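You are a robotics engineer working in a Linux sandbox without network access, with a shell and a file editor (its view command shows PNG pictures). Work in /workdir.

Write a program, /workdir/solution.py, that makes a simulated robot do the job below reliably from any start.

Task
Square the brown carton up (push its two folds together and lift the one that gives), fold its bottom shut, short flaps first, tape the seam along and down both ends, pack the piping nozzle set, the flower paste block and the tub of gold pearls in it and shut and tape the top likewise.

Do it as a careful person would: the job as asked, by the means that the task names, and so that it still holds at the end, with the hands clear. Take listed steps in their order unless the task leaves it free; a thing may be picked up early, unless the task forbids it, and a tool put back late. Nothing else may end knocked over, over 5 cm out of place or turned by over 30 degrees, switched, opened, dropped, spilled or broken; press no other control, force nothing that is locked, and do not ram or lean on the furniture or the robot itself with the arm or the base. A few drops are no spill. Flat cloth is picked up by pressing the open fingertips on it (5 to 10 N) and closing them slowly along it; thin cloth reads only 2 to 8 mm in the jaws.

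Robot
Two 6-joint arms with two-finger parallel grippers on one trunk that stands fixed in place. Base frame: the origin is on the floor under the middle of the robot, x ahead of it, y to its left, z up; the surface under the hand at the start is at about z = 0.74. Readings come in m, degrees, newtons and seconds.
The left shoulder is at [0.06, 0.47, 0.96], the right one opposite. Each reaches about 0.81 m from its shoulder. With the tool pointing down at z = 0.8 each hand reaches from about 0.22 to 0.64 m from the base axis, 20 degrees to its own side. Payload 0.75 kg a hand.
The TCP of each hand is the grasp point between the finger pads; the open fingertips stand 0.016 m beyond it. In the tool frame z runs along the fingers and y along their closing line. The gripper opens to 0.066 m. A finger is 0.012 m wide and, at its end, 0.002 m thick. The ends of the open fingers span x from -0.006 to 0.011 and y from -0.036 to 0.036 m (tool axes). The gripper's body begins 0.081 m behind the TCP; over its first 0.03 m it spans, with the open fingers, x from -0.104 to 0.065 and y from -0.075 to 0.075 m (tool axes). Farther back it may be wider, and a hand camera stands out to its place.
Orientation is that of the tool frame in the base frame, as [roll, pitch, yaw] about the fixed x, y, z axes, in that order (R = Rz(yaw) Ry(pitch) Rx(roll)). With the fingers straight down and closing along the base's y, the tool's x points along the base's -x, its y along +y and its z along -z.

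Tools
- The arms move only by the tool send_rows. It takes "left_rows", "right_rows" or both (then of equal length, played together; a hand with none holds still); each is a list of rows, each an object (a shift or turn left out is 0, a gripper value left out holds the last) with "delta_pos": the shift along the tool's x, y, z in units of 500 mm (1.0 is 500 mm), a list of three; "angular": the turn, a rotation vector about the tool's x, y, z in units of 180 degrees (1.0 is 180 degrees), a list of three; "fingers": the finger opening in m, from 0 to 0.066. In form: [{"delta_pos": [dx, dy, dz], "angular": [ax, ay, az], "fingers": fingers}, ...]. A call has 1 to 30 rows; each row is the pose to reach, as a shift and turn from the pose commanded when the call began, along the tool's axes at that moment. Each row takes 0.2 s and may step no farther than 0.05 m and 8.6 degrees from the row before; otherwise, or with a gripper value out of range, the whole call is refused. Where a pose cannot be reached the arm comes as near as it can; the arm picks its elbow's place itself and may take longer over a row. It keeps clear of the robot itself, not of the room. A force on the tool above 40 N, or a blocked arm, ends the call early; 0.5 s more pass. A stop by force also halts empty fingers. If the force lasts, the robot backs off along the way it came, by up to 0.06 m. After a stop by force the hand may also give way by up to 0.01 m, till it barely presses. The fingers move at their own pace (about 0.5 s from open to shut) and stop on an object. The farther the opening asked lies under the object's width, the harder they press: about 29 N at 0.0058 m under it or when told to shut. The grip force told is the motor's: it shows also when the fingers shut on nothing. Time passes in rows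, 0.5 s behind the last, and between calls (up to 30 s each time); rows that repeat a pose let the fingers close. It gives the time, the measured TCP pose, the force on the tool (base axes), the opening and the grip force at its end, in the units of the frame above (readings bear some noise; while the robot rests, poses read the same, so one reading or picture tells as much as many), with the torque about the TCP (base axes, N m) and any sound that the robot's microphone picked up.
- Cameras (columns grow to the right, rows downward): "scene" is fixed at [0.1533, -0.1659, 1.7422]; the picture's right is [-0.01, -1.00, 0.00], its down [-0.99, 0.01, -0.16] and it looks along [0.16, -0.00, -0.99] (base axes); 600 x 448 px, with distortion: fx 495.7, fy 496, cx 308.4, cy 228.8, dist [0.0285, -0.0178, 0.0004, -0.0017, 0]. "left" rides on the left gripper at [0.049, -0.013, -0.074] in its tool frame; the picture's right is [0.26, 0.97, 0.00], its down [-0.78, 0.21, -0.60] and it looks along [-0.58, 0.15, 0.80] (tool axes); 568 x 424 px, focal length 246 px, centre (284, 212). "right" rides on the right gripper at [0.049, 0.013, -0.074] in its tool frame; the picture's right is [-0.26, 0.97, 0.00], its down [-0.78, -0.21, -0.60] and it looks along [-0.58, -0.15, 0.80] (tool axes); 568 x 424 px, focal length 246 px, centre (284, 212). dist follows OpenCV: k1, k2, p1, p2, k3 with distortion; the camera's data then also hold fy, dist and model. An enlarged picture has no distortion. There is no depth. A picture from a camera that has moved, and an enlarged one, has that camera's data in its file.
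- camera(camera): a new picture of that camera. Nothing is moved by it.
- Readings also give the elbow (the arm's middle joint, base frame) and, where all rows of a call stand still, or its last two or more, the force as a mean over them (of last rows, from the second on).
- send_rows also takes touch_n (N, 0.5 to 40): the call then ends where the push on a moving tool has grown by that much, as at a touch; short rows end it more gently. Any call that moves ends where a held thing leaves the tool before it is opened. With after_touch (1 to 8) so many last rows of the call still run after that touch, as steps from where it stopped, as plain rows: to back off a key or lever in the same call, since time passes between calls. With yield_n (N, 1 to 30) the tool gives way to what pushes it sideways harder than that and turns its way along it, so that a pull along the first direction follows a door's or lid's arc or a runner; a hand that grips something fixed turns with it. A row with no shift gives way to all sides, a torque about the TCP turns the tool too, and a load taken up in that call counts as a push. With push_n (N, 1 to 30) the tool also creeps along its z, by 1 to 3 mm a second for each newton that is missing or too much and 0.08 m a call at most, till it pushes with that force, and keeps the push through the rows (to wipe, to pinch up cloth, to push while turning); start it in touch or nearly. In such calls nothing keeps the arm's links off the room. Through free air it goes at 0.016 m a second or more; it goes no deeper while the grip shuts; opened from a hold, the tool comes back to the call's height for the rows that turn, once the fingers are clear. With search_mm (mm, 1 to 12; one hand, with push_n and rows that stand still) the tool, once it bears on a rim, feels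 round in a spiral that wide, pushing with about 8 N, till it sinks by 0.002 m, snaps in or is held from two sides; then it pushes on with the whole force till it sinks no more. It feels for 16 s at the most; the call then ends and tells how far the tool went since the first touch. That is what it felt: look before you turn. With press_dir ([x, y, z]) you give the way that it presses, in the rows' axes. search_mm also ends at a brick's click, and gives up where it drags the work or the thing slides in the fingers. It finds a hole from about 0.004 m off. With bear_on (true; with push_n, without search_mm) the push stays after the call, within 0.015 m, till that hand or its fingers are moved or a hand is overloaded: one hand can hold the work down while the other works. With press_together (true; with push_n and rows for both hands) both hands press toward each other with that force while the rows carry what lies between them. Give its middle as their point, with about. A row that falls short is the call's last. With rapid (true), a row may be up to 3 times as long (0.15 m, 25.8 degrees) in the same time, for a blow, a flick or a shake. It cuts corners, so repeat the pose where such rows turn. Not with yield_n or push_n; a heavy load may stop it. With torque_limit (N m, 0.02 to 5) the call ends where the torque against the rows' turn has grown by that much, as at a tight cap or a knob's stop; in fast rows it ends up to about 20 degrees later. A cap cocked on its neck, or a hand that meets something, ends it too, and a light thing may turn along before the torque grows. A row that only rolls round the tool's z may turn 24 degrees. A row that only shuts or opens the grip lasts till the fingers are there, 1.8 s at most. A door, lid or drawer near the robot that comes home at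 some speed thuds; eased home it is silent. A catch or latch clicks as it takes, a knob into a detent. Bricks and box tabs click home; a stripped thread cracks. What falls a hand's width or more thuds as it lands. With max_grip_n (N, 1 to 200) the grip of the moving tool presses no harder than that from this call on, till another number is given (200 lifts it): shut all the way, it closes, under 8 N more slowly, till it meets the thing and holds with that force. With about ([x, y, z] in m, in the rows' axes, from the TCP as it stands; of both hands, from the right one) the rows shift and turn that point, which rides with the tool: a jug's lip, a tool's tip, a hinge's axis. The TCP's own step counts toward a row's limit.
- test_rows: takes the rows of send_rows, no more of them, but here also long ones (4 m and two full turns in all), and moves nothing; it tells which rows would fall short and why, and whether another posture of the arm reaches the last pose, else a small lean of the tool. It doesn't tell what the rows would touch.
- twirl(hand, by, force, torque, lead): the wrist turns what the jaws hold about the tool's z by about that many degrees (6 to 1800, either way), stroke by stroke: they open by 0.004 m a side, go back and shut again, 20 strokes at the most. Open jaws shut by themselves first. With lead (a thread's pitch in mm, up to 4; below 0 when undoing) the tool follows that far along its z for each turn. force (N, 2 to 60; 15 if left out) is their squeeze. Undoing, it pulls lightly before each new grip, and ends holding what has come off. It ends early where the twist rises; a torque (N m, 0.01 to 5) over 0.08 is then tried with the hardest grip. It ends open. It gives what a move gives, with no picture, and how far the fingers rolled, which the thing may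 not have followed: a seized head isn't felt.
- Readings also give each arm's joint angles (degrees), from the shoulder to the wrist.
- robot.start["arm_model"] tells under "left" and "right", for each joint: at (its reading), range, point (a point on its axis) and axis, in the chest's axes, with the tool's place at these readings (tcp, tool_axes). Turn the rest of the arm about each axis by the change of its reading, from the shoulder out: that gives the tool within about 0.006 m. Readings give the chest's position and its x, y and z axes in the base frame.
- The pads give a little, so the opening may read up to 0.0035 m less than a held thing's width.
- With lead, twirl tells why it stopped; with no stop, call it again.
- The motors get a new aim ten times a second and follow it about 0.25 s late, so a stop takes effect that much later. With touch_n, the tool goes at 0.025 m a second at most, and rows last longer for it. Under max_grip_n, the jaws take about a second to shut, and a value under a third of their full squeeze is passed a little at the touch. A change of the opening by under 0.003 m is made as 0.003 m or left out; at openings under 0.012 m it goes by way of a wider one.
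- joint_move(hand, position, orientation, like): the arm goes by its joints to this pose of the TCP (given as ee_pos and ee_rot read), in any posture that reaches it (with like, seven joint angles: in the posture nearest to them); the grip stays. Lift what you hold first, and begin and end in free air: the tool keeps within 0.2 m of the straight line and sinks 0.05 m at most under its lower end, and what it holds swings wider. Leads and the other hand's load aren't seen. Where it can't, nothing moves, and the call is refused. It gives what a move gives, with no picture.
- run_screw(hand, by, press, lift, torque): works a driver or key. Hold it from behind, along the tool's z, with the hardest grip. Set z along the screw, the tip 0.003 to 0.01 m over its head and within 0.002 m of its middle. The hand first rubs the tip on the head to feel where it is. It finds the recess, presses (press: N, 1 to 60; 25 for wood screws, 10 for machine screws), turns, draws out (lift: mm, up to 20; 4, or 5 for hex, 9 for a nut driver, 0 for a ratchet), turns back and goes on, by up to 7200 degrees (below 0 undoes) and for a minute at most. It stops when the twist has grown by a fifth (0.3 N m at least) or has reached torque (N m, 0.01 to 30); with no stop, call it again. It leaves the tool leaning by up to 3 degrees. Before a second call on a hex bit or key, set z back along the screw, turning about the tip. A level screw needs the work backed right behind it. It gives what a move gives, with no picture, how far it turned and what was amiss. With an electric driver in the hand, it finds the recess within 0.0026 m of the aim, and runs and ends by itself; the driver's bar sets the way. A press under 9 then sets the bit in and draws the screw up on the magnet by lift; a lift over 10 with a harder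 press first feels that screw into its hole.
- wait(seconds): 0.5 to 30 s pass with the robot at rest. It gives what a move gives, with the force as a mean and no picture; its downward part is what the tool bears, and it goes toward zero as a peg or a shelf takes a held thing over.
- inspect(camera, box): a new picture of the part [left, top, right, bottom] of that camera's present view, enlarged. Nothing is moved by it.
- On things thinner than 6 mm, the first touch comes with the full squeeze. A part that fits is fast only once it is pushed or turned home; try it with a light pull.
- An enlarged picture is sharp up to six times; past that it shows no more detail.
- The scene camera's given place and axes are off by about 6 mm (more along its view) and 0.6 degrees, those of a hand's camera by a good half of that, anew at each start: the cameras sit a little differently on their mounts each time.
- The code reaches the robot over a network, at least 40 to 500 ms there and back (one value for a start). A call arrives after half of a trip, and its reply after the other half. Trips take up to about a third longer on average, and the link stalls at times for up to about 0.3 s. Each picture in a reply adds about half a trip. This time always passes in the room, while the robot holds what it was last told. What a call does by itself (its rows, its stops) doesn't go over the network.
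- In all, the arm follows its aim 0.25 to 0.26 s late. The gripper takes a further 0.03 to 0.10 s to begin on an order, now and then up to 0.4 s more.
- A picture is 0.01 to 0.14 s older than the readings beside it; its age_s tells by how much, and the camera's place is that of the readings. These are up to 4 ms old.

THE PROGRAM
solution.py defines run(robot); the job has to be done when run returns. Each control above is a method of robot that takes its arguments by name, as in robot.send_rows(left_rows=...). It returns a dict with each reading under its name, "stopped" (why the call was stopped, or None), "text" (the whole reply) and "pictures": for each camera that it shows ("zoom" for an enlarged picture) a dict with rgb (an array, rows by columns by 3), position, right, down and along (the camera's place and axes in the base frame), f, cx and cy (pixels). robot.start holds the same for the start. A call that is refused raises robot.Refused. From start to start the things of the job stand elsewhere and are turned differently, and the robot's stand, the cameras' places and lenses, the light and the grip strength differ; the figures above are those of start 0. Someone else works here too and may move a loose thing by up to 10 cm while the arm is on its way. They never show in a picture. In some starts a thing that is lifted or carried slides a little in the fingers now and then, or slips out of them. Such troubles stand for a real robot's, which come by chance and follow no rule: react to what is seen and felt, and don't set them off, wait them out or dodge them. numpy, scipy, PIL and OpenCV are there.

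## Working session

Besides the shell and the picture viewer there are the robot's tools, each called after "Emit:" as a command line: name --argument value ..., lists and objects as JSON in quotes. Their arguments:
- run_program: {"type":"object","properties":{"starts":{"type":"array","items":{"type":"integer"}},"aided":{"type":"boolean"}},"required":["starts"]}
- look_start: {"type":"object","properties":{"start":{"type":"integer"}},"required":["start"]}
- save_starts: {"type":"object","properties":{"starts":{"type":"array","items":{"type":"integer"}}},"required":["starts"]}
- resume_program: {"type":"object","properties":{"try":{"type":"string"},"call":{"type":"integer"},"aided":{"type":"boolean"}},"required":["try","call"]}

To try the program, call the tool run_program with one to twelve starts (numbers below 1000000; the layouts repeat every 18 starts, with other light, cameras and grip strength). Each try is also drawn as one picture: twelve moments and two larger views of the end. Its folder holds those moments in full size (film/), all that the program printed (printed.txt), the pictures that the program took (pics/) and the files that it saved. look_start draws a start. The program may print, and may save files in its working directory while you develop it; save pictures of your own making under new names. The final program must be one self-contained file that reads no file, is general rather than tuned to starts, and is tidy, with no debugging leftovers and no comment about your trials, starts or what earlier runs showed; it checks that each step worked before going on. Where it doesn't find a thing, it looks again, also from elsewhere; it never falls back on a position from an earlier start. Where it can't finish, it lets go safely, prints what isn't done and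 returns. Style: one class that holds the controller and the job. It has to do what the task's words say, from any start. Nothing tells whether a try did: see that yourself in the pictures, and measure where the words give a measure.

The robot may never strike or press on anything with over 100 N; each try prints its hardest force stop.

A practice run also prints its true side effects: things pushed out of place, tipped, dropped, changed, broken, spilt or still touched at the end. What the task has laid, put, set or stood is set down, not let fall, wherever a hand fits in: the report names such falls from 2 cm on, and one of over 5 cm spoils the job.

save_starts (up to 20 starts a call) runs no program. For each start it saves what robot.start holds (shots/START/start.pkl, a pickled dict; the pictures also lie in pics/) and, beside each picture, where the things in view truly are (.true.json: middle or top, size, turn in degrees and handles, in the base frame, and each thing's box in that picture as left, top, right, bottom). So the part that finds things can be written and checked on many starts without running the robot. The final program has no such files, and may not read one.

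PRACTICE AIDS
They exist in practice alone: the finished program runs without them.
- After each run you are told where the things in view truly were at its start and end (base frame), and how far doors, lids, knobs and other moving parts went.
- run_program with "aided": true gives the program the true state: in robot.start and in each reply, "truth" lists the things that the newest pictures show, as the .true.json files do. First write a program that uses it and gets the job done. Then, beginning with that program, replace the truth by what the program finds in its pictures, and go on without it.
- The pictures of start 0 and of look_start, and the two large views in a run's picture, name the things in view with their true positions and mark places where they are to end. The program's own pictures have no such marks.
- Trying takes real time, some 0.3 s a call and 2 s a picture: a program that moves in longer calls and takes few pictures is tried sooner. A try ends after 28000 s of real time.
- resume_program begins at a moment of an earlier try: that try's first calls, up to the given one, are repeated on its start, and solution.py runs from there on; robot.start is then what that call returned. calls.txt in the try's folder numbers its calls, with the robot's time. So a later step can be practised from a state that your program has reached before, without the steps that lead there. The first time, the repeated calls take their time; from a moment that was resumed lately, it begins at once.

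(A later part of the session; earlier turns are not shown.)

```bash
cd /workdir && cat src/d_survey.py src/e_items.py src/f_square.py; cat tools/dev2.py x/all.py tools/mk2.py
```

```text
    # ------------------------------------------------------------ survey

    def find_flat(self):
        """The flat carton as (x, y, bearing) of its front wall, and the picture that shows it best."""
        middle, turn = best_rectangle(self.look(), TABLE + 0.01, 0.36, 0.25, range(15, 150, 3))
        middle = middle + TABLE * Z
        view = self.look("scene", middle, 0.23)
        flat, _, share = fit_outline(view, flat_shape, np.r_[(middle + 0.075 * heading(turn))[:2], turn], vec(0.02, 0.02, 5), (25, 8, 3))
        self.expect(share > 0.3, "the flat carton is not seen")
        return flat, view

    def calibrate(self):
        """Learns the offsets of joints and cameras by looking at the flat carton from several sides."""
        flat, view = self.find_flat()
        middle, shots = vec(*flat[:2], TABLE + 0.005) - 0.075 * heading(flat[2]), [(view, "scene", None)]
        for h in HANDS:
            for angles in SURVEY:
                self.go(**{h: looking_at(h, middle, *angles)}, by_joints=True, rest=1)
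                shots.append((self.snap(h), h, self.read_joints(h)))
            self.rest(h)
        again, _, share = fit_outline(self.look("scene", middle, 0.23), flat_shape, flat, vec(0.02, 0.02, 5), (8, 3))
        self.expect(share > 0.3 and (np.abs(again - flat) < (0.002, 0.002, 0.7)).all(), "the carton was moved during the survey")
        errors, flat, sound = solve_errors(shots, flat)
        self.expect(sound, "the survey's pictures do not agree")
        for h in HANDS:
            self.model[h] = self.model[h] + errors[h][:6] - self.errors[h][:6]
            self.want[h] = Goal(*forward(h, self.model[h])[:2])
        self.errors = errors
        return flat

    def find_tube(self, guess):
        """The carton on its front wall, flat or opened: x, y and bearing of that wall, and the shear."""
        view = self.look("scene", vec(*guess[:2], TABLE + 0.05) - 0.04 * heading(guess[2]), 0.26)
        fits = [fit_outline(view, lying_shape, rough_place(view, lying_shape, np.r_[guess[:3], shear], range(-24, 25, 6)),
                            vec(0.02, 0.02, 5, 20), (20, 8, 3), 2.5) for shear in (10, 45, 87)]
        tube, _, self.share = max(fits, key=lambda fit: fit[2])
        if self.share < 0.45 or tube[3] < 15:
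            return np.r_[self.find_flat()[0], 2]
        return tube

    def find_carton(self, guess):
        """The standing carton, near where it is expected and with its flaps about as they are believed to be."""
        box, self.share = fit_carton(self.look("scene", guess.centre, 0.22), guess)
        if self.share < 0.4:
            raise Setback("the carton is not seen")
        return box

    def confirm(self, shape, place):
        """With the hands near it, makes sure that the carton has not been moved from this place (x, y, bearing)."""
        view, spread = self.look("scene", np.vstack(shape(place)).mean(0), 0.23), vec(0.02, 0.02, 5)
        here = fit_outline(view, shape, place, spread / 8, (4,), 2.5)[2]
        other, _, there = fit_outline(view, shape, rough_place(view, shape, place, range(-24, 25, 6)), spread, (20, 8, 3), 2.5)
        self.note_confirm(other - place, here, there)
        self.expect(there < here + 0.15 or (np.abs(other - place) < (0.012, 0.012, 6)).all(), "the carton has been moved")

    def confirm_carton(self):
        self.confirm(lambda x: self.box.moved(x).blocks(), np.r_[self.box.centre[:2], bearing(self.box.u)])

    def seek(self, name, closely=False):
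        """Finds a thing anywhere: in the scene's picture unless told, else with a hand's camera from several places."""
        (hand, low, high, _, sights), leaflet = WHERE[name], None if name == LEAFLET else self.places[LEAFLET]
        place, likeness = (None, 0) if closely else find_pattern(self.look(), name, low, high, leaflet)
        if name != LEAFLET and not closely:
            view = self.look("scene", vec(*place[:2], TABLE + 0.04), 0.2 if name == GUN else 0.09)
            place, likeness = find_pattern(view, name, place[:2] - 0.03, place[:2] + 0.03, leaflet)
        for sight in sights:
            if likeness > SURE[name]:
                break
            self.go(**{hand: looking_at(hand, *sight)}, by_joints=True, rest=1)
            place, likeness = find_pattern(self.look(hand), name, low, high, leaflet)
        self.note_found("seek", name, place, likeness)
        self.expect(likeness > SURE[name], f"the {name} is not seen")
        self.places[name] = place

    def hover(self, hand, name, above):
        """Takes the hand over a thing, where above(place) is its goal, till its camera shows the thing there."""
        for _ in range(4):
            before = self.places[name]
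            self.go(**{hand: above(before)}, by_joints=True, rest=1)
            self.settle(hand)
            place, likeness = find_pattern(self.look(hand), name, before[:2] - 0.11, before[:2] + 0.11, self.places[LEAFLET])
            self.note_found("hover", name, place, likeness)
            moved, turned = np.linalg.norm((place - before)[:2]), 0 if name == TUB else abs(wrap(place[2] - before[2], 180))
            if likeness > SURE[name] or likeness > SURE[name] / 2 and moved < 0.012 and turned < 6:
                self.places[name] = place
                if moved < 0.02 and turned < 15:
                    return place
            else:
                self.go(**{hand: shifted(self.want[hand], 0.08 * Z)})
                self.rest(hand)
                self.seek(name)
                if np.linalg.norm((self.places[name] - before)[:2]) < 0.008:
                    self.go(**{hand: above(self.places[name])}, by_joints=True, rest=1)
                    return self.places[name]
        raise Setback(f"the {name} does not stay in its place")

    # ------------------------------------------------------------ the three things

    def check_item(self, name):
        self.check_grip("left", ITEMS[name][1] - 0.007, ITEMS[name][1] + 0.005, f"the {name}")

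    def pick(self, name, grasp):
        """Takes a thing up, a little way; grasp(place) is the hand's goal on it. Returns that goal."""
        def above(place):
            hold = grasp(place)
            return shifted(hold, 0.03 * Z - 0.05 * hold.R[:, 2])

        hold = grasp(self.hover("left", name, above))
        self.go(left=[shifted(hold, 0.03 * Z), hold], step=0.012)
        self.grip("left", 0.0)
        self.check_item(name)
        self.load["left"], hold = (ITEMS[name][3], ZERO), hold._replace(fingers=None)
        self.way_down = [{"left": shifted(hold, up * Z)} for up in (0.2, 0.02, 0)]
        self.go(left=shifted(hold, 0.02 * Z), step=0.007, rest=2)
        self.check_item(name)
        return hold

    def release(self, name):
        self.check_item(name)
        self.load["left"], self.way_down = (0.0, ZERO), None
        self.grip("left", OPEN)

    def park(self, name):
        """Sets a thing aside on a free place, its length along y."""
        def grasp_at(point, along, lean, tilt=0):
            return Goal(point, axes(-Z, along) @ spin(Y, lean) @ spin(X, tilt), OPEN)

        def grasps(place):
            ways = [heading(place[2] + a) for a in range(0, 360, 30 if name == TUB else 180)]
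            options = []
            for along, lean, tilt, raised in product(ways, (0, 12, -12, 25, -25, 35, -35, 43, -43), (0, 7, -7, 12, -12), (0, 0.005)):
                hold = grasp_at(vec(*place[:2], height + raised), along, lean, tilt)
                if workable("left", hold, 0.008):
                    for way in (Y, -Y):
                        down = grasp_at(vec(*free, height + raised), way, lean)._replace(fingers=None)
                        roll = inverse("left", *hold[:2])[5], inverse("left", *down[:2])[5]
                        if workable("left", down):
                            options.append((abs(lean) / 12 + abs(tilt) / 4 + raised / 0.004 + abs(roll[0] - roll[1]) / 2 + abs(roll[0]) / 4, hold, down))
            if not options:
                self.seek(name, closely=True)
                raise Setback(f"the {name} is out of reach")
            return min(options, key=lambda o: o[0])[1:]

        height, others = TABLE + ITEMS[name][2] - 0.002, [self.places[other][:2] for other in ITEMS if other != name]
        free = max(self.parking, key=lambda spot: min(0.085, *(np.linalg.norm(spot - other) for other in others)))
        hold = self.pick(name, lambda place: grasps(place)[0])
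        down = grasps(self.places[name])[1]
        self.go(left=shifted(hold, 0.08 * Z), step=0.02)
        self.go(left=shifted(down, 0.08 * Z), by_joints=True, step=0.025)
        self.go(left=shifted(down, 0.02 * Z), step=0.02)
        self.go(left=shifted(down, -0.002 * Z), step=0.008)
        self.release(name)
        self.places[name] = np.r_[free, 90]
        self.go(left=shifted(down, 0.1 * Z))

    def pack(self, name, side):
        """Sets a thing down in the carton: in the middle (side 0), or towards one end, tilted to keep the gripper off that wall."""
        _, width, height, _ = ITEMS[name]
        grasp = Goal(vec(-0.012 * abs(side), 0, height - 0.002), axes(-Z, X) @ spin(Y, -22))

        def hand(foot, R, fingers=None):
            return Goal(foot + R @ grasp.p, R @ grasp.R, fingers)

        def on_table(place):
            return hand(vec(*place[:2], TABLE), spin(Z, 90 if name == TUB else place[2] % 180), OPEN)

        def handy(place):
            return workable("left", on_table(place)) and (name == TUB or abs(place[2] % 180 - 90) < 40)

        def checked(place):
            self.expect(handy(place), f"the {name} lies awkwardly")
            return on_table(place)

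        def inside(up, share):
            R, edge = spin(box.v, 24 * side * share) @ axes(Z, box.v), side * width / 2
            pivot = box.at(0.062 * side * share - edge, -0.018 if side else -0.03, up - LONG_HINGE + CARD)
            return hand(pivot + R @ (edge * Y), R)

        if not handy(self.places[name]):
            self.park(name)
        box = self.view_carton("left")
        hold = self.pick(name, checked)
        self.go(left=shifted(hold, 0.2 * Z), step=0.02)
        self.confirm_carton()
        self.check_item(name)
        way_in = [shifted(inside(0.2, 0), 0.01 * box.v), inside(0.12, 0), inside(0.07, 0.1), inside(0.035, 0.65), inside(0.012, 1)]
        self.go(left=way_in[0], step=0.025, rest=1)
        self.settle("left")
        self.go(left=way_in[1:], step=0.012, turn=4, rest=1)
        self.go(left=inside(-0.001, 1), step=0.005)
        self.release(name)
        self.go(left=way_in[::-1], step=0.018)

    # ------------------------------------------------------------ squaring up

    def press_on_flat(self, hand, flat, spot, up=0.0, force=0.0):
        """Shut fingertips on a spot of the flat carton, leaning no more than the arm's reach asks."""
        u = heading(flat[2])
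        point = vec(*flat[:2], TABLE + 0.008 + up) + spot[0] * u + spot[1] * np.cross(u, Z)
        way = outward(hand, point)
        tilt = np.degrees(np.arcsin(np.clip((np.linalg.norm(level(point - shoulder(hand))) - 0.5) / 0.22, 0, 0.67)))
        return tip_goal(point, leaning(-way, tilt, SIDE[hand] * np.cross(way, Z)), 0.0, -force * Z)

    def slide_flat(self, flat, target):
        """Draws the flat carton to the target under the fingertips; with one hand if the other cannot reach it."""
        spots = {}
        for h, along in (("left", 0.07), ("right", -0.18)):
            for across in (0, 0.045, -0.045, 0.09, -0.09):
                if h not in spots and all(workable(h, self.press_on_flat(h, x, (along, across)), reach=0.565) for x in (flat, target)):
                    spots[h] = along, across
        if len(spots) < 2:
            spots, target = {"right": (-0.075, 0.0)}, np.r_[flat[:2] + 0.08 * unit(target[:2] - flat[:2]), flat[2]]

        def presses(x, up, force):
            return {h: self.press_on_flat(h, x, spot, up + level_of[h], force) for h, spot in spots.items()}

        level_of = dict.fromkeys(spots, 0.0)
        self.go(**presses(flat, 0.1, 0), by_joints=True)
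        self.confirm(flat_shape, flat[:3])
        self.go(**presses(flat, 0.025, 0))
        level_of = {h: 0.01 - gone for h, gone in self.feel(-Z, 0.035, **presses(flat, 0.01, 0)).items()}
        start, end = (x[:2] - 0.075 * heading(x[2])[:2] for x in (flat, target))
        way = []
        for k in np.linspace(0, 1, 7):
            turn = flat[2] + (target[2] - flat[2]) * k * k
            way.append(presses(np.r_[start + (end - start) * min(1, 1.5 * k) + 0.075 * heading(turn)[:2], turn], 0, 6))
        self.go_through(way, step=0.012, turn=4)
        self.go_through([presses(target, 0.005, 0), presses(target, 0.1, 0)])

    def square(self, lying):
        """Pushes the two folds together, lifts the right one, and bends the tube on so that it springs back square."""
        u, shear = heading(lying[2]), lying[3]
        v, left_fold = np.cross(u, Z), vec(*lying[:2], TABLE) + HALF_LENGTH * u

        def stop(push, gap=0.004, up=0.0, down=6.0):
            return tip_goal(left_fold + gap * u + up * Z, leaning(u, 42, -v), 0.0, -push * u - down * Z, TIP + 0.002 * Y)

        def lifter(angle, force=ZERO, gap=0.0, up=0.0):
            fold = left_fold + 2 * HALF_WIDTH * (sind(angle) * Z - cosd(angle) * u) - 2 * HALF_LENGTH * u
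            up += np.interp(angle, (15, 70), (height - 2 * HALF_WIDTH * sind(2), -0.007))
            return tip_goal(fold - (CARD * sind(angle) + gap) * u + up * Z, leaning(-u, 13, -v), OPEN, force, TIP - OPEN / 2 * Y)

        def pushing(angle, push, down=3.0):
            diagonal = unit((HALF_LENGTH + HALF_WIDTH * cosd(angle)) * u - HALF_WIDTH * sind(angle) * Z)
            return {"left": stop(push, down=down), "right": lifter(angle, push * diagonal, up=floor)}

        def span():
            return np.linalg.norm(self.tip("left") - self.tip("right"))

        height = next(self.fold_heights)
        self.go(stop(0, 0.014, 0.1, 0), lifter(shear, gap=0.018, up=0.1), by_joints=True)
        self.go(stop(0, 0.014, 0.05, 0), lifter(shear, gap=0.018, up=0.04))
        self.confirm(lambda x: lying_shape(np.r_[x, shear]), lying[:3])
        self.feel(-Z, 0.035, left=stop(0, 0.014, 0.01, 0), **({"right": lifter(2, gap=0.018)} if shear < 8 else {}))
        floor = self.tip("right")[2] - TABLE if shear < 8 else 0.0
        left_fold = level(left_fold + ((self.tip("left") - left_fold) @ u - 0.004) * u) + self.tip("left")[2] * Z
        floor += TABLE - left_fold[2]
        self.go(left=stop(0))
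        raised = 0.0
        for gap in np.arange(0.028, -0.007, -0.0055):
            self.go(right=lifter(shear, gap=gap, up=floor + raised), step=0.006)
            raised += 0.8 * (self.want["right"].p[2] - raised - self.pose("right")[0][2])
            self.note_glide(raised, self.tip("right")[2] - left_fold[2] - floor)
        floor += raised
        if shear < 8:
            self.go(**pushing(shear, 6, 6), step=0.005, firm=True)
            flat = span()
< truncated lines 269-289 >
...g[3]
        v = np.cross(u, Z)
        hinge = vec(*lying[:2], TABLE + 1.5 * CARD) + 2 * HALF_WIDTH * (sind(shear) * Z - cosd(shear) * u) - LONG_HINGE * v + 0.02 * u

        def hand(point, u, slope, fingers=None):
            return Goal(point, axes((np.cross(u, Z) * sind(slope) - Z * cosd(slope)) * cosd(22) - u * sind(22), u), fingers)

        self.go(left=hand(hinge - 0.11 * v + 0.05 * Z, u, 50, OPEN), by_joints=True)
        self.confirm(lambda x: lying_shape(np.r_[x, shear]), lying[:3])
        self.go(left=[hand(hinge - 0.1 * v + 0.012 * Z, u, 50), hand(hinge - 0.05 * v + 0.004 * Z, u, 50)], step=0.015)
        self.go(left=hand(hinge + 0.055 * (Z * cosd(55) - v * sind(55)), u, 55, 0.0), step=0.008, rest=3)
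        self.check_pinch("left")
        down = box.on_flap(BACK, 0, 0.055, 0.02)
        self.go(left=[hand(vec(max(0.31, hinge[0]), hinge[1], 1.0), u, 38), hand(vec(max(0.345, hinge[0] + 0.03), hinge[1], 1.05), u, 20),
                      hand(down + 0.06 * Z, box.u, -8)], step=0.018, turn=5)
        self.go(left=[hand(down + 0.02 * Z, box.u, -8), hand(down - 0.002 * Z, box.u, -4)], step=0.01)
        self.check_pinch("left")
        self.let_go("left")

    def square_up(self):
        """Brings the flat carton within easy reach, opens it, and stands it with its bottom end up."""
        self.rest(*HANDS)
        target = vec(max(0.325, self.depth() - 0.273), max(-0.04, self.places[GUN][1] + 0.37), 90)
        if self.box is not None:
            box, share = fit_carton(self.look("scene", self.box.centre, 0.22), self.box)
            if share > 0.55:
                self.box = box
                return
        self.tube = self.find_tube(self.tube)
        for _ in range(3):
            if self.tube[3] > 8 or (np.abs(self.tube[:3] - target) < (0.025, 0.025, 8)).all():
                break
            self.slide_flat(self.tube[:3], target)
            self.rest(*HANDS)
            self.tube = np.r_[self.find_flat()[0], 2]
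        if self.tube[3] < 78:
            self.square(self.tube)
            self.rest(*HANDS)
            self.tube = self.find_tube(self.tube)
            self.expect(self.tube[3] > 72, "the carton does not stay open")
        self.mark("tube")
        self.box = self.spot("bottom").folded(BACK, -5)
        self.stand_up(self.tube, self.box)
        self.view_carton("left")

import pickle, sys
np.set_printoptions(precision=4,suppress=True,linewidth=220)
def mm(a): return np.round(np.asarray(a)*1e3).astype(int)
import builtins
_OUT=[]
def print(*a,end='\n',**k):
    _OUT.append(' '.join(map(str,a))+end)
    if Dev.last and Dev.last.dry: builtins.print(*a,end=end)
class Dev(CartonJob):
    last=None
    def __init__(s,robot,state=None):
        Dev.last=s
        s.truth={}; s.seen=[]; s.n=0; s.log=[]; s.dry=robot.__class__.__name__=='F'
        super().__init__(robot)
        if state: s.__dict__.update({k:v for k,v in state.items() if k not in('dry',)}); s.want={h:Goal(*g) for h,g in s.want.items()}; s.revive()
        s.eat(robot.start)
    def revive(s):
        for k,v in list(s.__dict__.items()):
            if isinstance(v,dict) and '__nt' in v: s.__dict__[k]=globals()[v['__nt']](*v['v'])
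    def eat(s,r):
        for t in r.get('truth',[]) or []: s.truth[t['name'].replace('brown carton ','')]=t
        if r.get('pictures'): s.seen=[t['name'].replace('brown carton ','') for t in r.get('truth',[]) or []]
    def call(s,name,**kw):
        r=super().call(name,**kw); s.n+=1; s.eat(r)
        if 'left_ee_pos' in r and name not in('camera','inspect'):
            s.log.append((s.n,name,dict(s.sent),{k:v for k,v in r.items() if k not in('pictures','text','truth')},{h:tuple(g) for h,g in s.want.items()},{h:d.copy() for h,d in s.drag.items()}))
            if name=='joint_move' and s.n>2: print('tie',kw['hand'][0],end=' ')
            extra=[l for l in r['text'].split('\n') if l and not l.startswith(('stops so far','stopped','clock','left_','right_','chest','left joints allow','right joints allow'))]
            if extra: print('!'+' '.join(extra).replace('heard: ','')[:110],end=' ')
            if r['stopped']: print('  STOP',s.n,r['stopped'][11:70])
        elif name in('camera','inspect'): s.log.append((s.n,name,kw,r.get('truth'),{k:v for k,v in s.now.items() if k not in('pictures','text','truth')}))
        return r
    def mark(s,name):
        name='%d%s'%(s.stage,name)
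        d={k:({'__nt':type(v).__name__,'v':tuple(v)} if hasattr(v,'_fields') else v) for k,v in s.__dict__.items() if k not in('robot','now','log','scene')}; d['scene']={'__nt':'View','v':tuple(s.scene._replace(rgb=np.zeros(s.scene.rgb.shape[:2]+(0,),np.uint8)))}; d['want']={h:tuple(g) for h,g in s.want.items()}
        pickle.dump(d,open(f'state_{name}.pkl','wb')); print('MARK',name,s.n,'t%.0f'%s.now['clock']); s.dump()
    def dump(s): pickle.dump(s.log,open('log.pkl','wb')); open('out.txt','w').write(''.join(_OUT))
    def rep(s,*hs):
        for h in hs:
            p,R=s.pose(h); g=s.want[h]
            print(f"{s.n} {h[0].upper()} p{mm(p)} e{mm(p-g.p)} a{np.round(np.degrees(R@turn_between(g.R,R)))} F{np.round(s.now[h+'_contact_force']).astype(int)} o{s.opening(h)*1e3:.1f} q{np.round(np.degrees(s.joints(h))).astype(int)}")
    def note(s,what,*hs):
        if s.verbose: print(s.n,what,*[f"{h[0].upper()}e{mm(s.pose(h)[0]-s.want[h].p)}o{s.opening(h)*1e3:.0f}" for h in hs])
    verbose=True; gunshots=((5.5,0),(2,8),(0.5,7)); stage=0; walls=[cycle((0,1,0,0,1,0)).__next__]
    def show(s,w,span):
        if s.dry or not s.truth: return
        s.pic(); t=s.truth.get('brown carton',{'centre':[0,0,0]}); print(s.n,w,'sh',s.shear(),'t',t.get('tilt'),'y',t.get('yaw'),'c',mm(t['centre']),s.flapstr(),'d',mm(span-np.linalg.norm(s.tip('left')-s.tip('right'))) if span else '',*[f"{h[0].upper()}e{mm(s.pose(h)[0]-s.want[h].p)}" for h in HANDS])
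    def trace(s,angle,r,d,lead):
        if s.verbose: print(f'{angle:.0f}/r{r*1e3:.0f}/d{d*1e3:.0f}/l{np.linalg.norm(lead)*1e3:.0f}',end=' ')
    def tcarton(s,guess):
        C,u,a,w,th=s.boxf(); u=unit(level(u)); return Carton(C,u*np.sign(u@guess.u),guess.flaps,th)
    def find_carton(s,guess):
        if s.dry: return guess
        b=CartonJob.find_carton(s,guess)
        try: t=s.tcarton(guess); print(s.n,'box',mm(b.centre[:2]),'g%.0f'%(bearing(b.u)-90),'err',mm(b.centre-t.centre),'%.1f'%wrap(bearing(b.u)-bearing(t.u)),'sh%.0f/%.0f'%(b.shear,t.shear),np.round(b.flaps).astype(int),'s%.2f'%s.share,s.flapstr())
        except Exception as e: print(s.n,'box',mm(b.centre[:2]),'no truth')
        return b
    def find_tube(s,guess):
        if s.dry: return np.r_[guess[:3],87 if s.squared else 2]
        x=CartonJob.find_tube(s,guess)
        try: e=np.round((x-np.r_[s.tflat(),s.shear()])*[1e3,1e3,1,1])
        except Exception: e='?'
        print(s.n,'tube',np.round(x*[1e3,1e3,1,1]),'err',e,'s%.2f'%s.share); return x
    squared=False
    def square(s,l): CartonJob.square(s,l); s.squared=True
    def slide_flat(s,f,t): CartonJob.slide_flat(s,f,t); s.slid=t
    def find_flat(s): return (s.slid,None) if s.dry else CartonJob.find_flat(s)
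    def calibrate(s):
        if s.dry: return s.tflat()
        f=CartonJob.calibrate(s)
        try: print(s.n,'cal',np.round((f-s.tflat())*[1e3,1e3,1]))
        except Exception: pass
        return f
    def tplace(s,n):
        t=s.truth[{GUN:'red tape gun',LEAFLET:'carton leaflet'}.get(n,n)]; c=vec(*t['centre'])
        c=c+{GUN:spin(Z,t['yaw'])@vec(.0365,.0105,0),LEAFLET:-0.0965*heading(t['yaw']+90)}.get(n,ZERO); return np.r_[c[:2],t['yaw']]
    def seek(s,n,closely=False):
        if s.dry: s.places[n]=s.tplace(n)
        else: CartonJob.seek(s,n,closely)
    def sight_roll(s,held): return held if s.dry else CartonJob.sight_roll(s,held)
    def note_roll(s,off,q): print(s.n,'roll',mm([off@s.box.u,off@s.box.v]),'%.1f'%q,end=' ')
    def hover(s,h,n,above):
        if not s.dry: return CartonJob.hover(s,h,n,above)
        s.go(**{h:above(s.places[n])},by_joints=True); return s.places[n]
    def confirm(s,*a):
        if not s.dry: CartonJob.confirm(s,*a)
    def gauge_gun(s,held,upright=False): return held if s.dry else CartonJob.gauge_gun(s,held,upright)
    def note_found(s,w,n,p,q):
        try: e=p-s.tplace(n); e[2]=0 if n==TUB else wrap(e[2],180); e=np.round(e*[1e3,1e3,1]).astype(int)
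        except Exception: e='?'
        print(s.n,w,n[:4],e,'%.1f'%q)
    def note_confirm(s,d,a,b): print(s.n,'conf',np.round(d*[1e3,1e3,1]).astype(int),'%.2f %.2f'%(a,b))
    def note_tape(s,h,a,b): print(s.n,'tape',h[0],np.round(np.nan_to_num(a,nan=-.1)*10).astype(int),np.round(np.nan_to_num(b,nan=-.1)*10).astype(int))
    def note_glide(s,a,b): print('%.1f/%.1f'%(a*1e3,b*1e3),end=' ')
    def feel(s,way,reach,**g):
        if s.dry: s.go(**{h:shifted(x,0.012*way) for h,x in g.items()}); return {h:0.012 for h in g}
        r=CartonJob.feel(s,way,reach,**g); print(s.n,'felt',*[mm(x) for x in r.values()],end=' '); return r
    def note_span(s,d): print(s.n,'span',mm(d))
    def note_gun(s,a,b,q): print(s.n,'held',np.round(np.degrees(turn_between(a[1],b[1]))),mm(a[1].T@(b[0]+b[1]@ROLLER-a[0]-a[1]@ROLLER)),'%.1f'%q)
    def tgunpose(s,R0):
        t=s.truth['red tape gun']; c=vec(*t['centre']); h=vec(*t['handles'][0])
        def res(w):
            Rg=Rotation.from_rotvec(w).as_matrix()@R0; x=Rg[:,0]; a=np.radians(t['yaw'])
            return np.r_[(c+Rg@vec(-0.094,-0.017,0)-h)/0.0005,(np.degrees(np.arccos(Rg[2,2]))-t['tilt'])/0.4,(x[0]*np.sin(a)-x[1]*np.cos(a))/0.008,w/0.08]
        w=least_squares(res,np.zeros(3)).x; Rg=Rotation.from_rotvec(w).as_matrix()@R0; return c+Rg@vec(.0365,.0105,0),Rg,w
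    gk=None
    def gunshow(s,w,box,seat):
        if s.dry: return
        w=tuple(w)+(0,0)[len(w)-3:]; p,R=s.pose('right'); M=np.array([box.u,box.v,Z]); rd=mm(M@(p+R@seat[0]-box.centre)); key=(round(w[2]),round(w[3],1),w[4])
        if key!=s.gk or key[0]==-55 and key[1]<0: print('\n',s.n,'T%d/%g/%g'%key,end=' ')
        print('%d,%d>%d,%d,%d'%(*mm(w[:2]),*rd)+('o%.1f'%(s.opening('right')*1e3) if key[1] else ''),end=' ')
        new=key!=s.gk; s.gk=key
        if not s.truth or not (new and key[1:] in s.gunshots or key[0]==-55 and key[1]<0 and s.walls[0]()): return
        s.pic(); s.pic('right') if 'red tape gun' not in s.seen else 0; c,Rg,w=s.tgunpose(R@seat[1])
        try: t=s.tcarton(box); tc=mm(M@(t.centre-box.centre)),round(wrap(bearing(t.u)-bearing(box.u)))
        except Exception: t,tc=box,''
        print('TRUE',mm(np.array([t.u,t.v,Z])@(c+Rg@ROLLER-t.centre)),'th%.0f'%np.degrees(np.arctan2(Rg[:,0]@box.u,-Rg[2,0])),'dw',np.round(np.degrees(Rg.T@w)).astype(int),'box',*tc,end=' ')
    def flapstr(s):
        return ' '.join(''.join(w[0] for w in k.split()[:2]).upper()+'%.0f'%s.truth[k]['now'] for k in sorted(s.seen) if 'flap' in k and abs(s.truth[k]['now'])>2.5)
    def opening(s,h):
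        o=CartonJob.opening(s,h); f=s.want[h].force
        return 0.0218+(0.0022 if f@s.box.u<-4 else 0.0012 if f@s.box.u>4 else 0) if s.dry and h=='right' and s.load[h][0]>3 else o
    def expect(s,*a):
        if not s.dry: CartonJob.expect(s,*a)
    def pose(s,h):
        if not(getattr(s,'dry',0) and hasattr(s,'want') and 'trim' in s.__dict__): return CartonJob.pose(s,h)
        g=s.want[h]
        if h=='right' and s.load[h][0]>3:
            M=np.array([s.box.u,s.box.v,Z]); x=M@(g.p+g.R@g.at-s.box.centre); d=vec(.1205,.087,.0665)-np.abs(x)
            if d.min()>0 and x[2]>-0.03: k=0 if d[0]<d[2] else 2; return g.p+M[k]*np.sign(x[k])*d[k],g.R
        return g.p,g.R
    def tflat(s):
        if s.dry and 'brown carton' not in s.truth:
            t=s.truth['inside']; u=heading(t['yaw']+180); return np.r_[(vec(*t['top'])+0.045*np.cross(u,Z))[:2],bearing(u)]
        t=s.truth['brown carton']; return np.r_[t['centre'][:2],wrap(t['yaw']+180)]
    def shear(s):
        T=s.truth; return next((T[k]['now'] if k!='back wall' else 180-T[k]['now'] for k in('left wall','right wall','back wall') if k in s.seen),-1)
    def pic(s,cam='scene',box=None):
        if box is None: return s.call('camera',camera=cam)['pictures'][cam]
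        return s.call('inspect',camera=cam,box=[int(b) for b in box])['pictures']['zoom']
    def zoom(s,p,half=0.2):
        if not hasattr(s,'cam0'): s.cam0={k:v for k,v in (s.robot.start.get('pictures',{}).get('scene') or s.pic()).items() if k!='rgb'}
        c=s.cam0; d=np.array(p)-c['position']; z=d@c['along']; u=c['f']*(d@c['right'])/z+c['cx']; v=c['f']*(d@c['down'])/z+c['cy']; w=c['f']*half/z
        return s.pic('scene',[max(0,u-w*4/3),max(0,v-w),min(599,u+w*4/3),min(447,v+w)])
    def tr(s,items=False):
        o=[]
        for k in s.seen:
            t=s.truth[k]
            if 'now' in t and (abs(t['now'])<0.5 or k in('back wall','right wall') and 'left wall' in s.seen): continue
            if 'now' in t: o.append(''.join(w[0] for w in k.split()).upper().rstrip('F')+f"={t['now']:.0f}" if 'flap' in k else f"{k[0].upper()}W={t['now']:.0f}")
            elif k in('brown carton','red tape gun') or items and k in ITEMN: o.append(f"{k[-3:]}{mm(t['centre'])}y{t['yaw']:.0f}t{t['tilt']:.0f}")
        print('   T',' '.join(sorted(o)))
    def boxf(s):
        T={k:s.truth[k] for k in s.seen}
        a=-unit(sum(vec(*T[k]['axis']) for k in T if k.endswith('wall')))
        u=unit(sum(g*vec(*T[k]['axis']) for k,g in(('front bottom flap',1),('back bottom flap',-1),('front top flap',-1),('back top flap',1)) if k in T))
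        u=unit(u-a*(u@a)); w=np.cross(a,u)
        th=T['left wall']['now'] if 'left wall' in T else T['right wall']['now'] if 'right wall' in T else 180-T['back wall']['now']
        return vec(*T['brown carton']['centre'])+0.00175*w+0.075*(-cosd(th)*u+sind(th)*w),u,a,w,th
    def tbox(s,guess):
        s.pic(); s.tr()
        if s.dry: return guess
        C,u=s.boxf()[:2]; u=unit(level(u)); return Carton(C,u*np.sign(u@guess.u))
    def job(s,first=None,last=99):
        for k,(what,step) in enumerate(s.steps()):
            if k<(s.stage if first is None else first) or k>last: continue
            s.stage=k; step(); s.stage=k+1; s.mark('')
ITEMN=('piping nozzle set','flower paste block','tub of gold pearls')
def U(g): return heading(g+90)
def run(robot):
    b=Dev(robot,STATE); b.job(); b.rest(*HANDS)
import sys,base64,glob
# mk2.py exp.py [state.pkl]
src=''.join(open(f).read() for f in sorted(glob.glob('/workdir/src/[a-y]_*.py')))+open('/workdir/tools/dev2.py').read()
st='None'
if len(sys.argv)>2: st='pickle.loads(__import__("base64").b64decode(%r))'%base64.b64encode(open(sys.argv[2],'rb').read())
src+='\nSTATE='+st+'\n'+open(sys.argv[1]).read()
src+='''
_run=run
def run(robot):
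    try: _run(robot)
    except Exception as e:
        if robot.__class__.__name__=='F': raise
        import traceback; print('FAIL',repr(e)[:150],[f'{f.name}:{f.lineno}' for f in traceback.extract_tb(e.__traceback__)[2:]][-5:]); builtins.print(_OUT[-1])
    finally:
        if Dev.last: Dev.last.dump()
'''
open('/workdir/solution.py','w').write(src)
```

```bash
cd /workdir && cat tools/tp.py | head -30; python3 tools/tp.py 061_start{1,2,6,9,11,12,15,16,17} 2>&1 | cut -c1-220 | head -60; grep -n "T[0-9-]" runs/061_start17/out.txt | head -22 | cut -c1-260
```

```text
import re,sys
for r in sys.argv[1:]:
    s=open(f'/workdir/runs/{r}/out.txt').read(); s=re.sub(r' +',' ',s).replace('[ ','[')
    print(r,re.findall(r'roll (\[.*?\] \S+)',s),re.findall(r'cal (\[.*?\])',s),re.findall(r'hover tape (\[.*?\])',s)[:2])
    for m in re.finditer(r'T(-?\d+)/\S+ \S+>(-?\d+),(-?\d+),(-?\d+)\S* TRUE \[(.*?)\] th\S+ dw \[(.*?)\] box \[(.*?)\] (-?\d+)|tape ([lr]) (\[.*?\] \[.*?\])|(tape_seam: .{25})',s):
        if m.group(1):
            t=list(map(int,m.group(5).split())); b=list(map(int,m.group(7).split())); rd=[int(m.group(k)) for k in(2,3,4)]
            if t[0]<-110: print('\n ',end='')
            print(f'T{m.group(1)} {t[0]},{t[1]},{t[2]} e{t[0]-rd[0]},{t[1]-rd[1]},{t[2]-rd[2]} y{m.group(8)}',end=' | ')
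        elif m.group(9): print('\n   ',m.group(9),m.group(10),end='')
        else: print('\n   ',m.group(11),end='')
    print()
061_start1 ['[-3 -11] 1.6', '[17 10] 0.7', '[-3 -19] 1.7'] ['[2. -0. 0.]'] ['[0 -3 0]', '[0 -2 -1]']

 T15 -119,-2,4 e7,-1,3 y-1 | T9 -49,-3,64 e5,-8,0 y-1 | T-55 15,-10,64 e-13,-12,19 y-1 | T-55 126,-30,-6 e23,-35,-17 y-1 | T-55 126,-42,-33 e27,-41,-19 y-1 | 
    l [4 4 5 4 0 0 0 0 0] [0 0 0 0 0 0 0 0]
    r [6 6 6 6 6 6 1 0 -1] [-1 10 10 9 7 6 0 0]
    tape_seam: the tape does not cover tT15 -106,40,62 e2,50,31 y-3 | T9 -54,48,69 e-3,46,20 y-3 | T-55 26,42,64 e3,41,22 y-3 | T-55 124,39,20 e20,34,1 y-2 | T-55 123,37,-6 e20,34,2 y-2 | 
    l [4 5 5 4 0 0 0 0 0] [0 0 0 0 0 0 0 0]
    r [6 6 6 6 6 6 1 0 -1] [0 11 11 9 8 7 0 0]
    tape_seam: the tape does not cover t
 T15 -124,-32,-12 e-19,-15,-3 y-1 | T9 -39,2,72 e-5,-1,-2 y-4 | T-55 4,-12,66 e-25,-16,20 y-4 | 
    tape_seam: the hand meets nothing wh
061_start2 ['[2 -2] 1.0', '[5 -11] 1.0', '[5 -9] 0.9', '[9 -10] 0.9'] ['[-3. -1. 0.]'] ['[-6 0 1]', '[-4 -3 0]']

 T26 -120,0,2 e5,2,0 y1 | T20 -64,-5,65 e12,-2,4 y1 | T-55 11,3,62 e-13,0,11 y1 | T-55 124,0,13 e0,-2,-7 y1 | T-55 124,-2,-12 e2,-3,-6 y1 | 
    l [5 5 5 5 5 5 5 4 4] [15 11 10 10 10 8 6 5]
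    r [7 7 7 7 7 7 7 7 7] [21 22 22 24 23 22 0 0]
 T22 -120,7,4 e-4,8,4 y0 | T16 -62,0,64 e4,1,6 y1 | T-55 8,-1,62 e-17,-2,26 y1 | T-55 124,-10,9 e3,-13,6 y1 | T-55 122,-11,-16 e2,-12,7 y1 | 
    l [5 5 5 5 6 6 5 5 5] [4 0 0 0 1 3 3 3]
    r [7 7 8 8 8 8 8 8 8] [23 25 25 24 25 26 26 24]
    tape_seam: the tape does not cover t
 T18 -120,5,11 e0,7,9 y0 | T12 -54,-9,65 e5,-7,10 y0 | T-55 10,-6,64 e-18,-9,26 y0 | T-55 123,-8,9 e2,-12,4 y0 | T-55 121,-11,-14 e1,-13,3 y0 | 
    l [5 5 5 5 6 6 6 5 5] [0 0 0 1 0 2 1 0]
    r [7 7 7 8 8 8 8 8 8] [25 22 24 24 27 27 25 24]
    tape_seam: the tape does not cover t
 T15 -119,-9,13 e3,-5,11 y0 | T9 -65,-12,64 e2,-12,9 y0 | T-55 5,-9,64 e-21,-12,25 y0 | T-55 124,-27,9 e3,-31,1 y0 | T-55 125,-31,-18 e5,-31,-1 y0 | 
    l [5 5 5 5 5 6 6 5 5] [0 0 0 0 1 2 1 0]
    r [7 7 7 7 8 8 8 8 8] [22 23 23 22 24 21 23 22]
    tape_seam: the tape does not cover t
061_start6 ['[-2 -1] 1.3', '[4 -1] 1.3'] ['[-11. -7. -1.]'] ['[-13 -9 -1]', '[-13 -8 -2]']

 T15 -120,-1,2 e9,1,3 y1 | T9 -59,-1,65 e8,1,2 y0 | T-55 13,3,64 e-11,1,13 y0 | T-55 122,-1,15 e-4,-2,0 y0 | T-55 121,0,-6 e-3,-1,-2 y1 | 
    l [5 5 5 5 5 5 5 4 4] [15 15 14 15 14 16 14 0]
    r [6 6 6 6 7 7 7 7 7] [17 17 19 23 25 26 22 0]
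 T30 -120,-5,2 e7,-1,0 y1 | 
    tape_seam: stopped in row 3 (right h
 T26 -119,-2,11 e4,1,9 y1 | T20 -56,-1,64 e13,0,12 y1 | T-55 15,-5,63 e-10,-7,18 y1 | T-55 122,1,15 e1,-1,5 y1 | T-55 123,0,-7 e5,-1,2 y2 | 
    l [4 5 5 5 5 5 5 5 5] [13 12 9 7 1 0 2 2]
    r [6 6 7 7 7 7 7 7 7] [28 28 29 28 30 30 30 25]
061_start9 ['[0 3] 1.5', '[0 -1] 1.6'] ['[-1. 2. 0.]'] ['[1 2 1]', '[1 0 1]']

 T18 -119,-2,9 e2,0,3 y-1 | T12 -58,-4,64 e6,-3,3 y-1 | T-55 14,-1,64 e-11,-2,14 y-1 | T-55 122,-4,19 e6,-6,-6 y-1 | T-55 122,-14,-5 e1,-16,0 y-1 | 
    l [5 5 5 5 5 5 5 5 5] [16 15 12 9 8 7 7 0]
    r [6 7 7 7 7 7 7 7 7] [26 25 22 19 17 15 14 0]
 T30 -120,-3,11 e1,1,5 y0 | T24 -60,-6,64 e11,-6,9 y0 | T-55 19,-4,63 e-8,-5,14 y0 | T-55 120,-13,11 e2,-15,-1 y0 | T-55 123,-18,-14 e5,-19,-2 y0 | 
    l [4 5 5 5 5 5 5 5 5] [6 4 2 0 2 3 3 0]
    r [7 7 7 7 7 7 7 7 7] [19 24 23 23 24 24 24 22]
061_start11 ['[5 -4] 1.5', '[1 -7] 1.7'] ['[-4. 0. -0.]'] ['[-7 -2 -1]', '[-6 -4 -1]']

 T15 -119,-2,9 e4,1,3 y0 | T9 -64,-6,65 e6,-2,4 y0 | T-55 16,-3,63 e-9,-4,10 y0 | T-55 122,3,21 e3,1,-4 y0 | T-55 124,3,-6 e4,1,-4 y0 | 
    l [5 5 5 5 6 6 6 5 5] [14 15 13 13 12 12 14 0]
    r [7 7 7 7 7 7 7 7 7] [19 22 25 26 28 26 3 0]
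 T30 -118,-7,9 e1,-3,1 y0 | T24 -72,-1,64 e6,1,4 y0 | T-55 16,-1,62 e-11,-5,15 y0 | T-55 122,-1,17 e5,-2,-2 y0 | T-55 120,1,-5 e3,1,0 y1 | 
    l [5 5 5 6 6 6 6 6 6] [4 3 3 3 2 0 2 1]
    r [7 7 7 8 8 8 8 8 8] [21 22 23 24 26 26 24 24]
061_start12 ['[3 -5] 0.9', '[0 -5] 1.0'] ['[-3. 3. -0.]'] ['[-5 2 0]', '[-3 0 0]']

 T30 -119,-3,9 e3,0,5 y0 | T24 -62,0,64 e8,3,8 y0 | T-55 16,3,62 e-9,2,4 y1 | T-55 121,7,20 e2,5,-9 y1 | T-55 121,0,-10 e2,0,-8 y1 | 
    l [3 4 4 4 4 4 4 4 4] [19 17 15 15 13 12 10 0]
    r [4 4 5 5 5 5 5 5 5] [16 17 17 16 13 11 0 0]
 T30 -120,-2,9 e3,0,3 y0 | T24 -65,7,64 e9,7,6 y0 | T-55 19,-2,64 e-9,-4,12 y0 | T-55 122,-3,21 e6,-7,-2 y0 | T-55 121,-7,-6 e7,-5,-2 y0 | 
40: 259 T15/3/0 -124,4>-119,-2,7o21.8 
41: 260 T15/4.5/0 -124,4>-122,-2,3o22.4 !rip 
42: 261 T15/5.5/0 -124,4>-125,-1,1o23.4 TRUE [-120   -2    4] th13 dw [-2  0 -1] box [ 9 -6  1] 0 !rip -124,18>-128,-4,17o23.8 -124,26>-124,-1,26o25.1 -124,34>-122,-1,34o25.7 
43: 266 T15/3.5/0 -124,42>-121,0,42o25.7 -124,50>-120,2,54o25.7 -124,58>-69,6,83o21.8 276 felt 21 !snap, rip 
44: 277 T12/1.5/5 -81,62>-75,-2,62o21.8 !rip 
45: 278 T9/2/8 -71,62>-62,-2,60o22.1 TRUE [-53  -6  64] th11 dw [-1 -1 -2] box [ 9 -6  0] 0 !rip 
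46: 280 T8/1.5/8 -40,60>-35,-2,59o22.1 
47: 281 T8/0/8 -40,59>-37,-2,58 !rip 
48: 284 T-12/0.5/7.5 -25,59>-22,-1,61o22.1 
49: 285 T-34/0.5/7.5 -12,61>-3,1,59o22.1 !rip 
50: 286 T-55/0.5/7.5 0,59>7,2,49o23.1 287 roll [ 3 -7] 1.7 !rip 
51: 288 T-55/0.5/7 25,49>26,2,48o23.4 TRUE [13  1 64] th-61 dw [-1 -3  6] box [ 10 -11   0] 0 !rip 45,48>47,2,46o23.4 !rip 65,46>66,0,43o24.1 
52: 292 T-55/0/5.5 80,43>78,0,43 !rip 92,43>89,2,43 98,43>96,1,43 !rip 104,43>103,1,43 110,43>109,1,43 116,39>114,1,41 122,33>120,2,37 128,27>144,-4,10 
53: 300 T-55/0/0 144,19>147,-2,16 314 felt 39 !rip 
54: 315 T-55/-3/0 107,17>126,0,6o24.1 !rip 
55: 316 T-55/-3.2/0 107,17>115,4,17o26.4 TRUE [124  -9  11] th-50 dw [14 -9 -2] box [  9 -10   0] 1 !rip 
56: 318 T-55/-3/0 107,7>115,1,10o26.4 
57: 319 T-55/-3/0 107,-3>115,0,-1o26.4 
58: 320 T-55/-3/0 107,-13>115,0,-9o26.4 TRUE [124 -15 -15] th-52 dw [ 14 -10  -2] box [  8 -10   0] 1 
59: 322 T-55/-3/0 107,-23>115,0,-19o26.4 !snap 
60: 323 T-45/-4/0 107,-23>114,2,-18o26.7 328 held [-4. -6.  1.] [11  5 24] 1.6
72: 369 T15/3/0 -125,4>-120,-3,6o21.8 
```

```bash
cd /workdir && cat tools/spot2.py; cat tools/tapespot.py | head -40; sed -n '/def tints/,/^def [a-su-z]/p;/def tape_contrast/,/^$/p' src/b_vision.py; grep -n "held" runs/061_start{1,5}/out.txt | grep -o "start[0-9]*\|[0-9]* held [^!]*" | cut -c1-150 | paste -sd' ' | fold -w 230
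```

```text
exec(open('/workdir/tools/tapespot.py').read().split("if __name__")[0])
exec("def poke"+open('/workdir/tools/spotopt.py').read().split("def poke")[1].split("def poses")[0])
def ev(x,y,g,H,depth):
    def B(dx,dy,dg): return Carton(vec(x+dx*1e-3,y+dy*1e-3,H),heading(g+dg+90))
    b1,b2=B(0,0,0),B(5,0,1); d=(20,-8,14) if H==ON_FLAPS else (15,-3,11); b3=B(*d); P={}
    P['hF']=[('right',J.pinch_pose(b1,HOLD_FRONT,0,r)) for r in(.135,.056)]
    P['hB']=[('left',J.pinch_pose(b1,HOLD_BACK,0,.056))]
    P['pR']=[('right',poke(b2,RIGHT,a,.004)) for a in(0,30,75,115,150)]
    P['fF']=[('right',pusher(b2,FRONT,axes(-Z + b2.v * tand(17) + b2.u * tand(12), b2.u),.06,al,a)) for a,al in((0,.03),(45,.02),(90,-.02))]
    P['fB']=[('left',pusher(b,BACK,axes(-Z - b.u * tand(30), b.u),.052,.05,a)) for a,b in((0,b2),(45,b3),(90,b3))]
    st={k:max(stretch(h,G.p,G.R) for h,G in v) for k,v in P.items()}; bg=min(base_gap(G) for v in P.values() for h,G in v)
    lg=min(leaflet_gap(vec(depth,-.2,t),np.vstack([G.p+BODY@G.R.T for v in P.values() for h,G in v]+b1.blocks())) for t in(-82,-98))
    s2,l2,g2,ls,q=rep(x+d[0]*1e-3,y+d[1]*1e-3,g+d[2],H,depth); st.update(s2); st['hold']=ls
    return min((.575-max(st.values()))*1.5,min(lg,l2)-.005,min(bg,g2)-.008),' '.join('%s%d'%(k,v*1e3) for k,v in st.items())+' leaf%d/%d base%d/%d'%(lg*1e3,l2*1e3,bg*1e3,g2*1e3)
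if __name__=='__main__':
  for H in(ON_FLAPS,ON_BOTTOM):
    for depth in(.483,.53,.6,.7):
      out=[(*ev(x,y,g,H,depth),x,y,g) for x in np.arange(max(.29,depth-.343),.365,.01) for y in np.arange(-.17,-.08,.015) for g in range(28,50,3)]
      out.sort(key=lambda o:-o[0])
      for m,t,x,y,g in out[:2]: print('%.2f d%.2f m%d  %.3f %.3f %d'%(H,depth,m*1e3,x,y,g),t)
exec(open('/workdir/tools/env2.py').read())
J=CartonJob.__new__(CartonJob)
def seat(sag,tw):
    hold=gun_grasp(vec(0,0,0),35); R=hold.R.T; p=R@(vec(0,0,GUN_LEVEL)-hold.p)
    g=p+R@GUN_GRIP; R2=R@spin(Y,sag)@spin(Z,tw); return g+R2@(ROLLER-GUN_GRIP),R2
def path(box,lean=30,t2=-55):
    J.box=box; P={}
    def G(s,tw,*w): st=seat(s,tw); g=J.roller_goal(st,*w); return g,g.p+g.R@st[0],g.R@st[1]
    S=(2,18)
    P['in']=[G(s,0,-.14,.085,24) for s in S]
    P['w1']=[G(s,tw,a,up,lean) for s in S for tw,a in((0,-.143),(8,-.122)) for up in(.004,.06)]
    P['land']=[G(s,0,-.092,.085,lean-2) for s in S]
    P['top']=[G(s,0,a,.066,t) for s in S for a,t in((-.04,8),(-.012,-34),(0,t2),(.065,t2),(.15,t2))]
    P['w2']=[G(s,tw,a,up,t) for s in S for tw,a,up,t in((0,.15,.04,t2),(-6,.12,0,t2),(-6,.12,0,-24),(0,.145,.01,-30))]
    P['out']=[G(s,0,*w) for s in S for w in((.15,.1,-25),(.05,.15,-15),(-.1,.15,5))]
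    return P
def rep(x,y,g,H,depth,lean=30):
    box=Carton(vec(x,y,H),heading(g+90)); P=path(box,lean); A=[e for v in P.values() for e in v]
    st={k:max(stretch('right',G.p,G.R) for G,_,_ in v) for k,v in P.items()}
    pts=np.vstack([G.p+BODY@G.R.T for G,_,_ in A]+[r-R@ROLLER+GUN_BODY@R.T for _,r,R in A]+[G.p[None]-G.R[:,2]*d+.04*X for G,_,_ in A for d in(.15,.2)]+box.blocks())
    lg=min(leaflet_gap(vec(depth,-.2,t),pts) for t in(-82,-98))
    gun=np.vstack([r-R@ROLLER+GUN_BODY@R.T for _,r,R in A])
    bg=min(min(base_gap(G) for G,_,_ in A),np.linalg.norm(np.maximum(gun[:,::2]-BASE_EDGE,0),axis=1).min())
    q=np.degrees([inverse('right',G.p,G.R) for G,_,_ in A])
    return st,lg,bg,max(stretch('left',*J.hold_down(box,k)[:2]) for k in(0,1)),q
if __name__=='__main__':
  for H in(ON_FLAPS,ON_BOTTOM):
    for depth in(.483,.53,.6,.7):
      out=[]
      for x in np.arange(max(.30,depth-.343),.38,.0125):
        for y in np.arange(-.16,-.04,.02):
          for g in range(25,60,5):
            st,lg,bg,ls,q=rep(x,y,g,H,depth); m=min((.575-max(*st.values(),ls))*1.5,lg-.01,bg-.015); out.append((m,x,y,g,st,lg,bg,ls,q))
      out.sort(key=lambda o:-o[0])
      for m,x,y,g,st,lg,bg,ls,q in out[:2]: print('%.3f d%.2f m%d  %.3f %.2f %d'%(H,depth,m*1e3,x,y,g),' '.join('%s%d'%(k,v*1e3) for k,v in st.items()),'leaf%d base%d left%d'%(lg*1e3,bg*1e3,ls*1e3),'q5 %d..%d'%(q[:,4].min(),q[:,4].max()))
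  for a in((.354,-.071,61,ON_BOTTOM,.68),(.348,-.076,58,ON_BOTTOM,.64),(.379,-.085,57,ON_FLAPS,.53),(.349,-.087,66,ON_FLAPS,.64)):
    st,lg,bg,ls,q=rep(*a); print(a,' '.join('%s%d'%(k,v*1e3) for k,v in st.items()),'leaf%d base%d left%d'%(lg*1e3,bg*1e3,ls*1e3))
def tints(view):
    """Lightness, warmth (red against blue) and greenness of each pixel."""
    rgb = cv2.GaussianBlur(view.rgb.astype(np.float32), (0, 0), 0.7) + 3
    return rgb.mean(2), np.log(rgb[..., 0] / rgb[..., 2]), np.log(rgb[..., 1] ** 2 / (rgb[..., 0] * rgb[..., 2]))


def card_map(view, expected):
def tape_contrast(view, points, across):
    """For each point on the seam's line, how much the colour there differs from that of the card beside it."""
    def warmth(offsets):
        return np.median(sample(tints(view)[1].astype(np.float32), project(view, points[:, None] + np.multiply.outer(offsets, across))), 1)

start1 271 held [ 0. 15.  0.] [  1   3 -50] 2.2 start1 272 held [-2. -1.  0.] [-1  2  5] 2.1 start1 357 held [ 0. -7.  1.] [11  1 12] 1.7 start1 388 held [ 1. 15.  0.] [  3   3 -53] 2.3 start1 389 held [-1.  1.  0.] [-1  3  5] 2.1
 start1 452 held [ 2.  4. -2.] [-18  -8 -26] 2.5 start1 483 held [ 1. 16.  0.] [  1   2 -53] 2.3 start1 484 held [-1. -0.  0.] [-1  2  6] 2.1 start5 244 held [ 2. 18.  2.] [ -1   7 -69] 2.1 start5 245 held [-1. -3.  0.] [-4  3 15]
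 1.6
```

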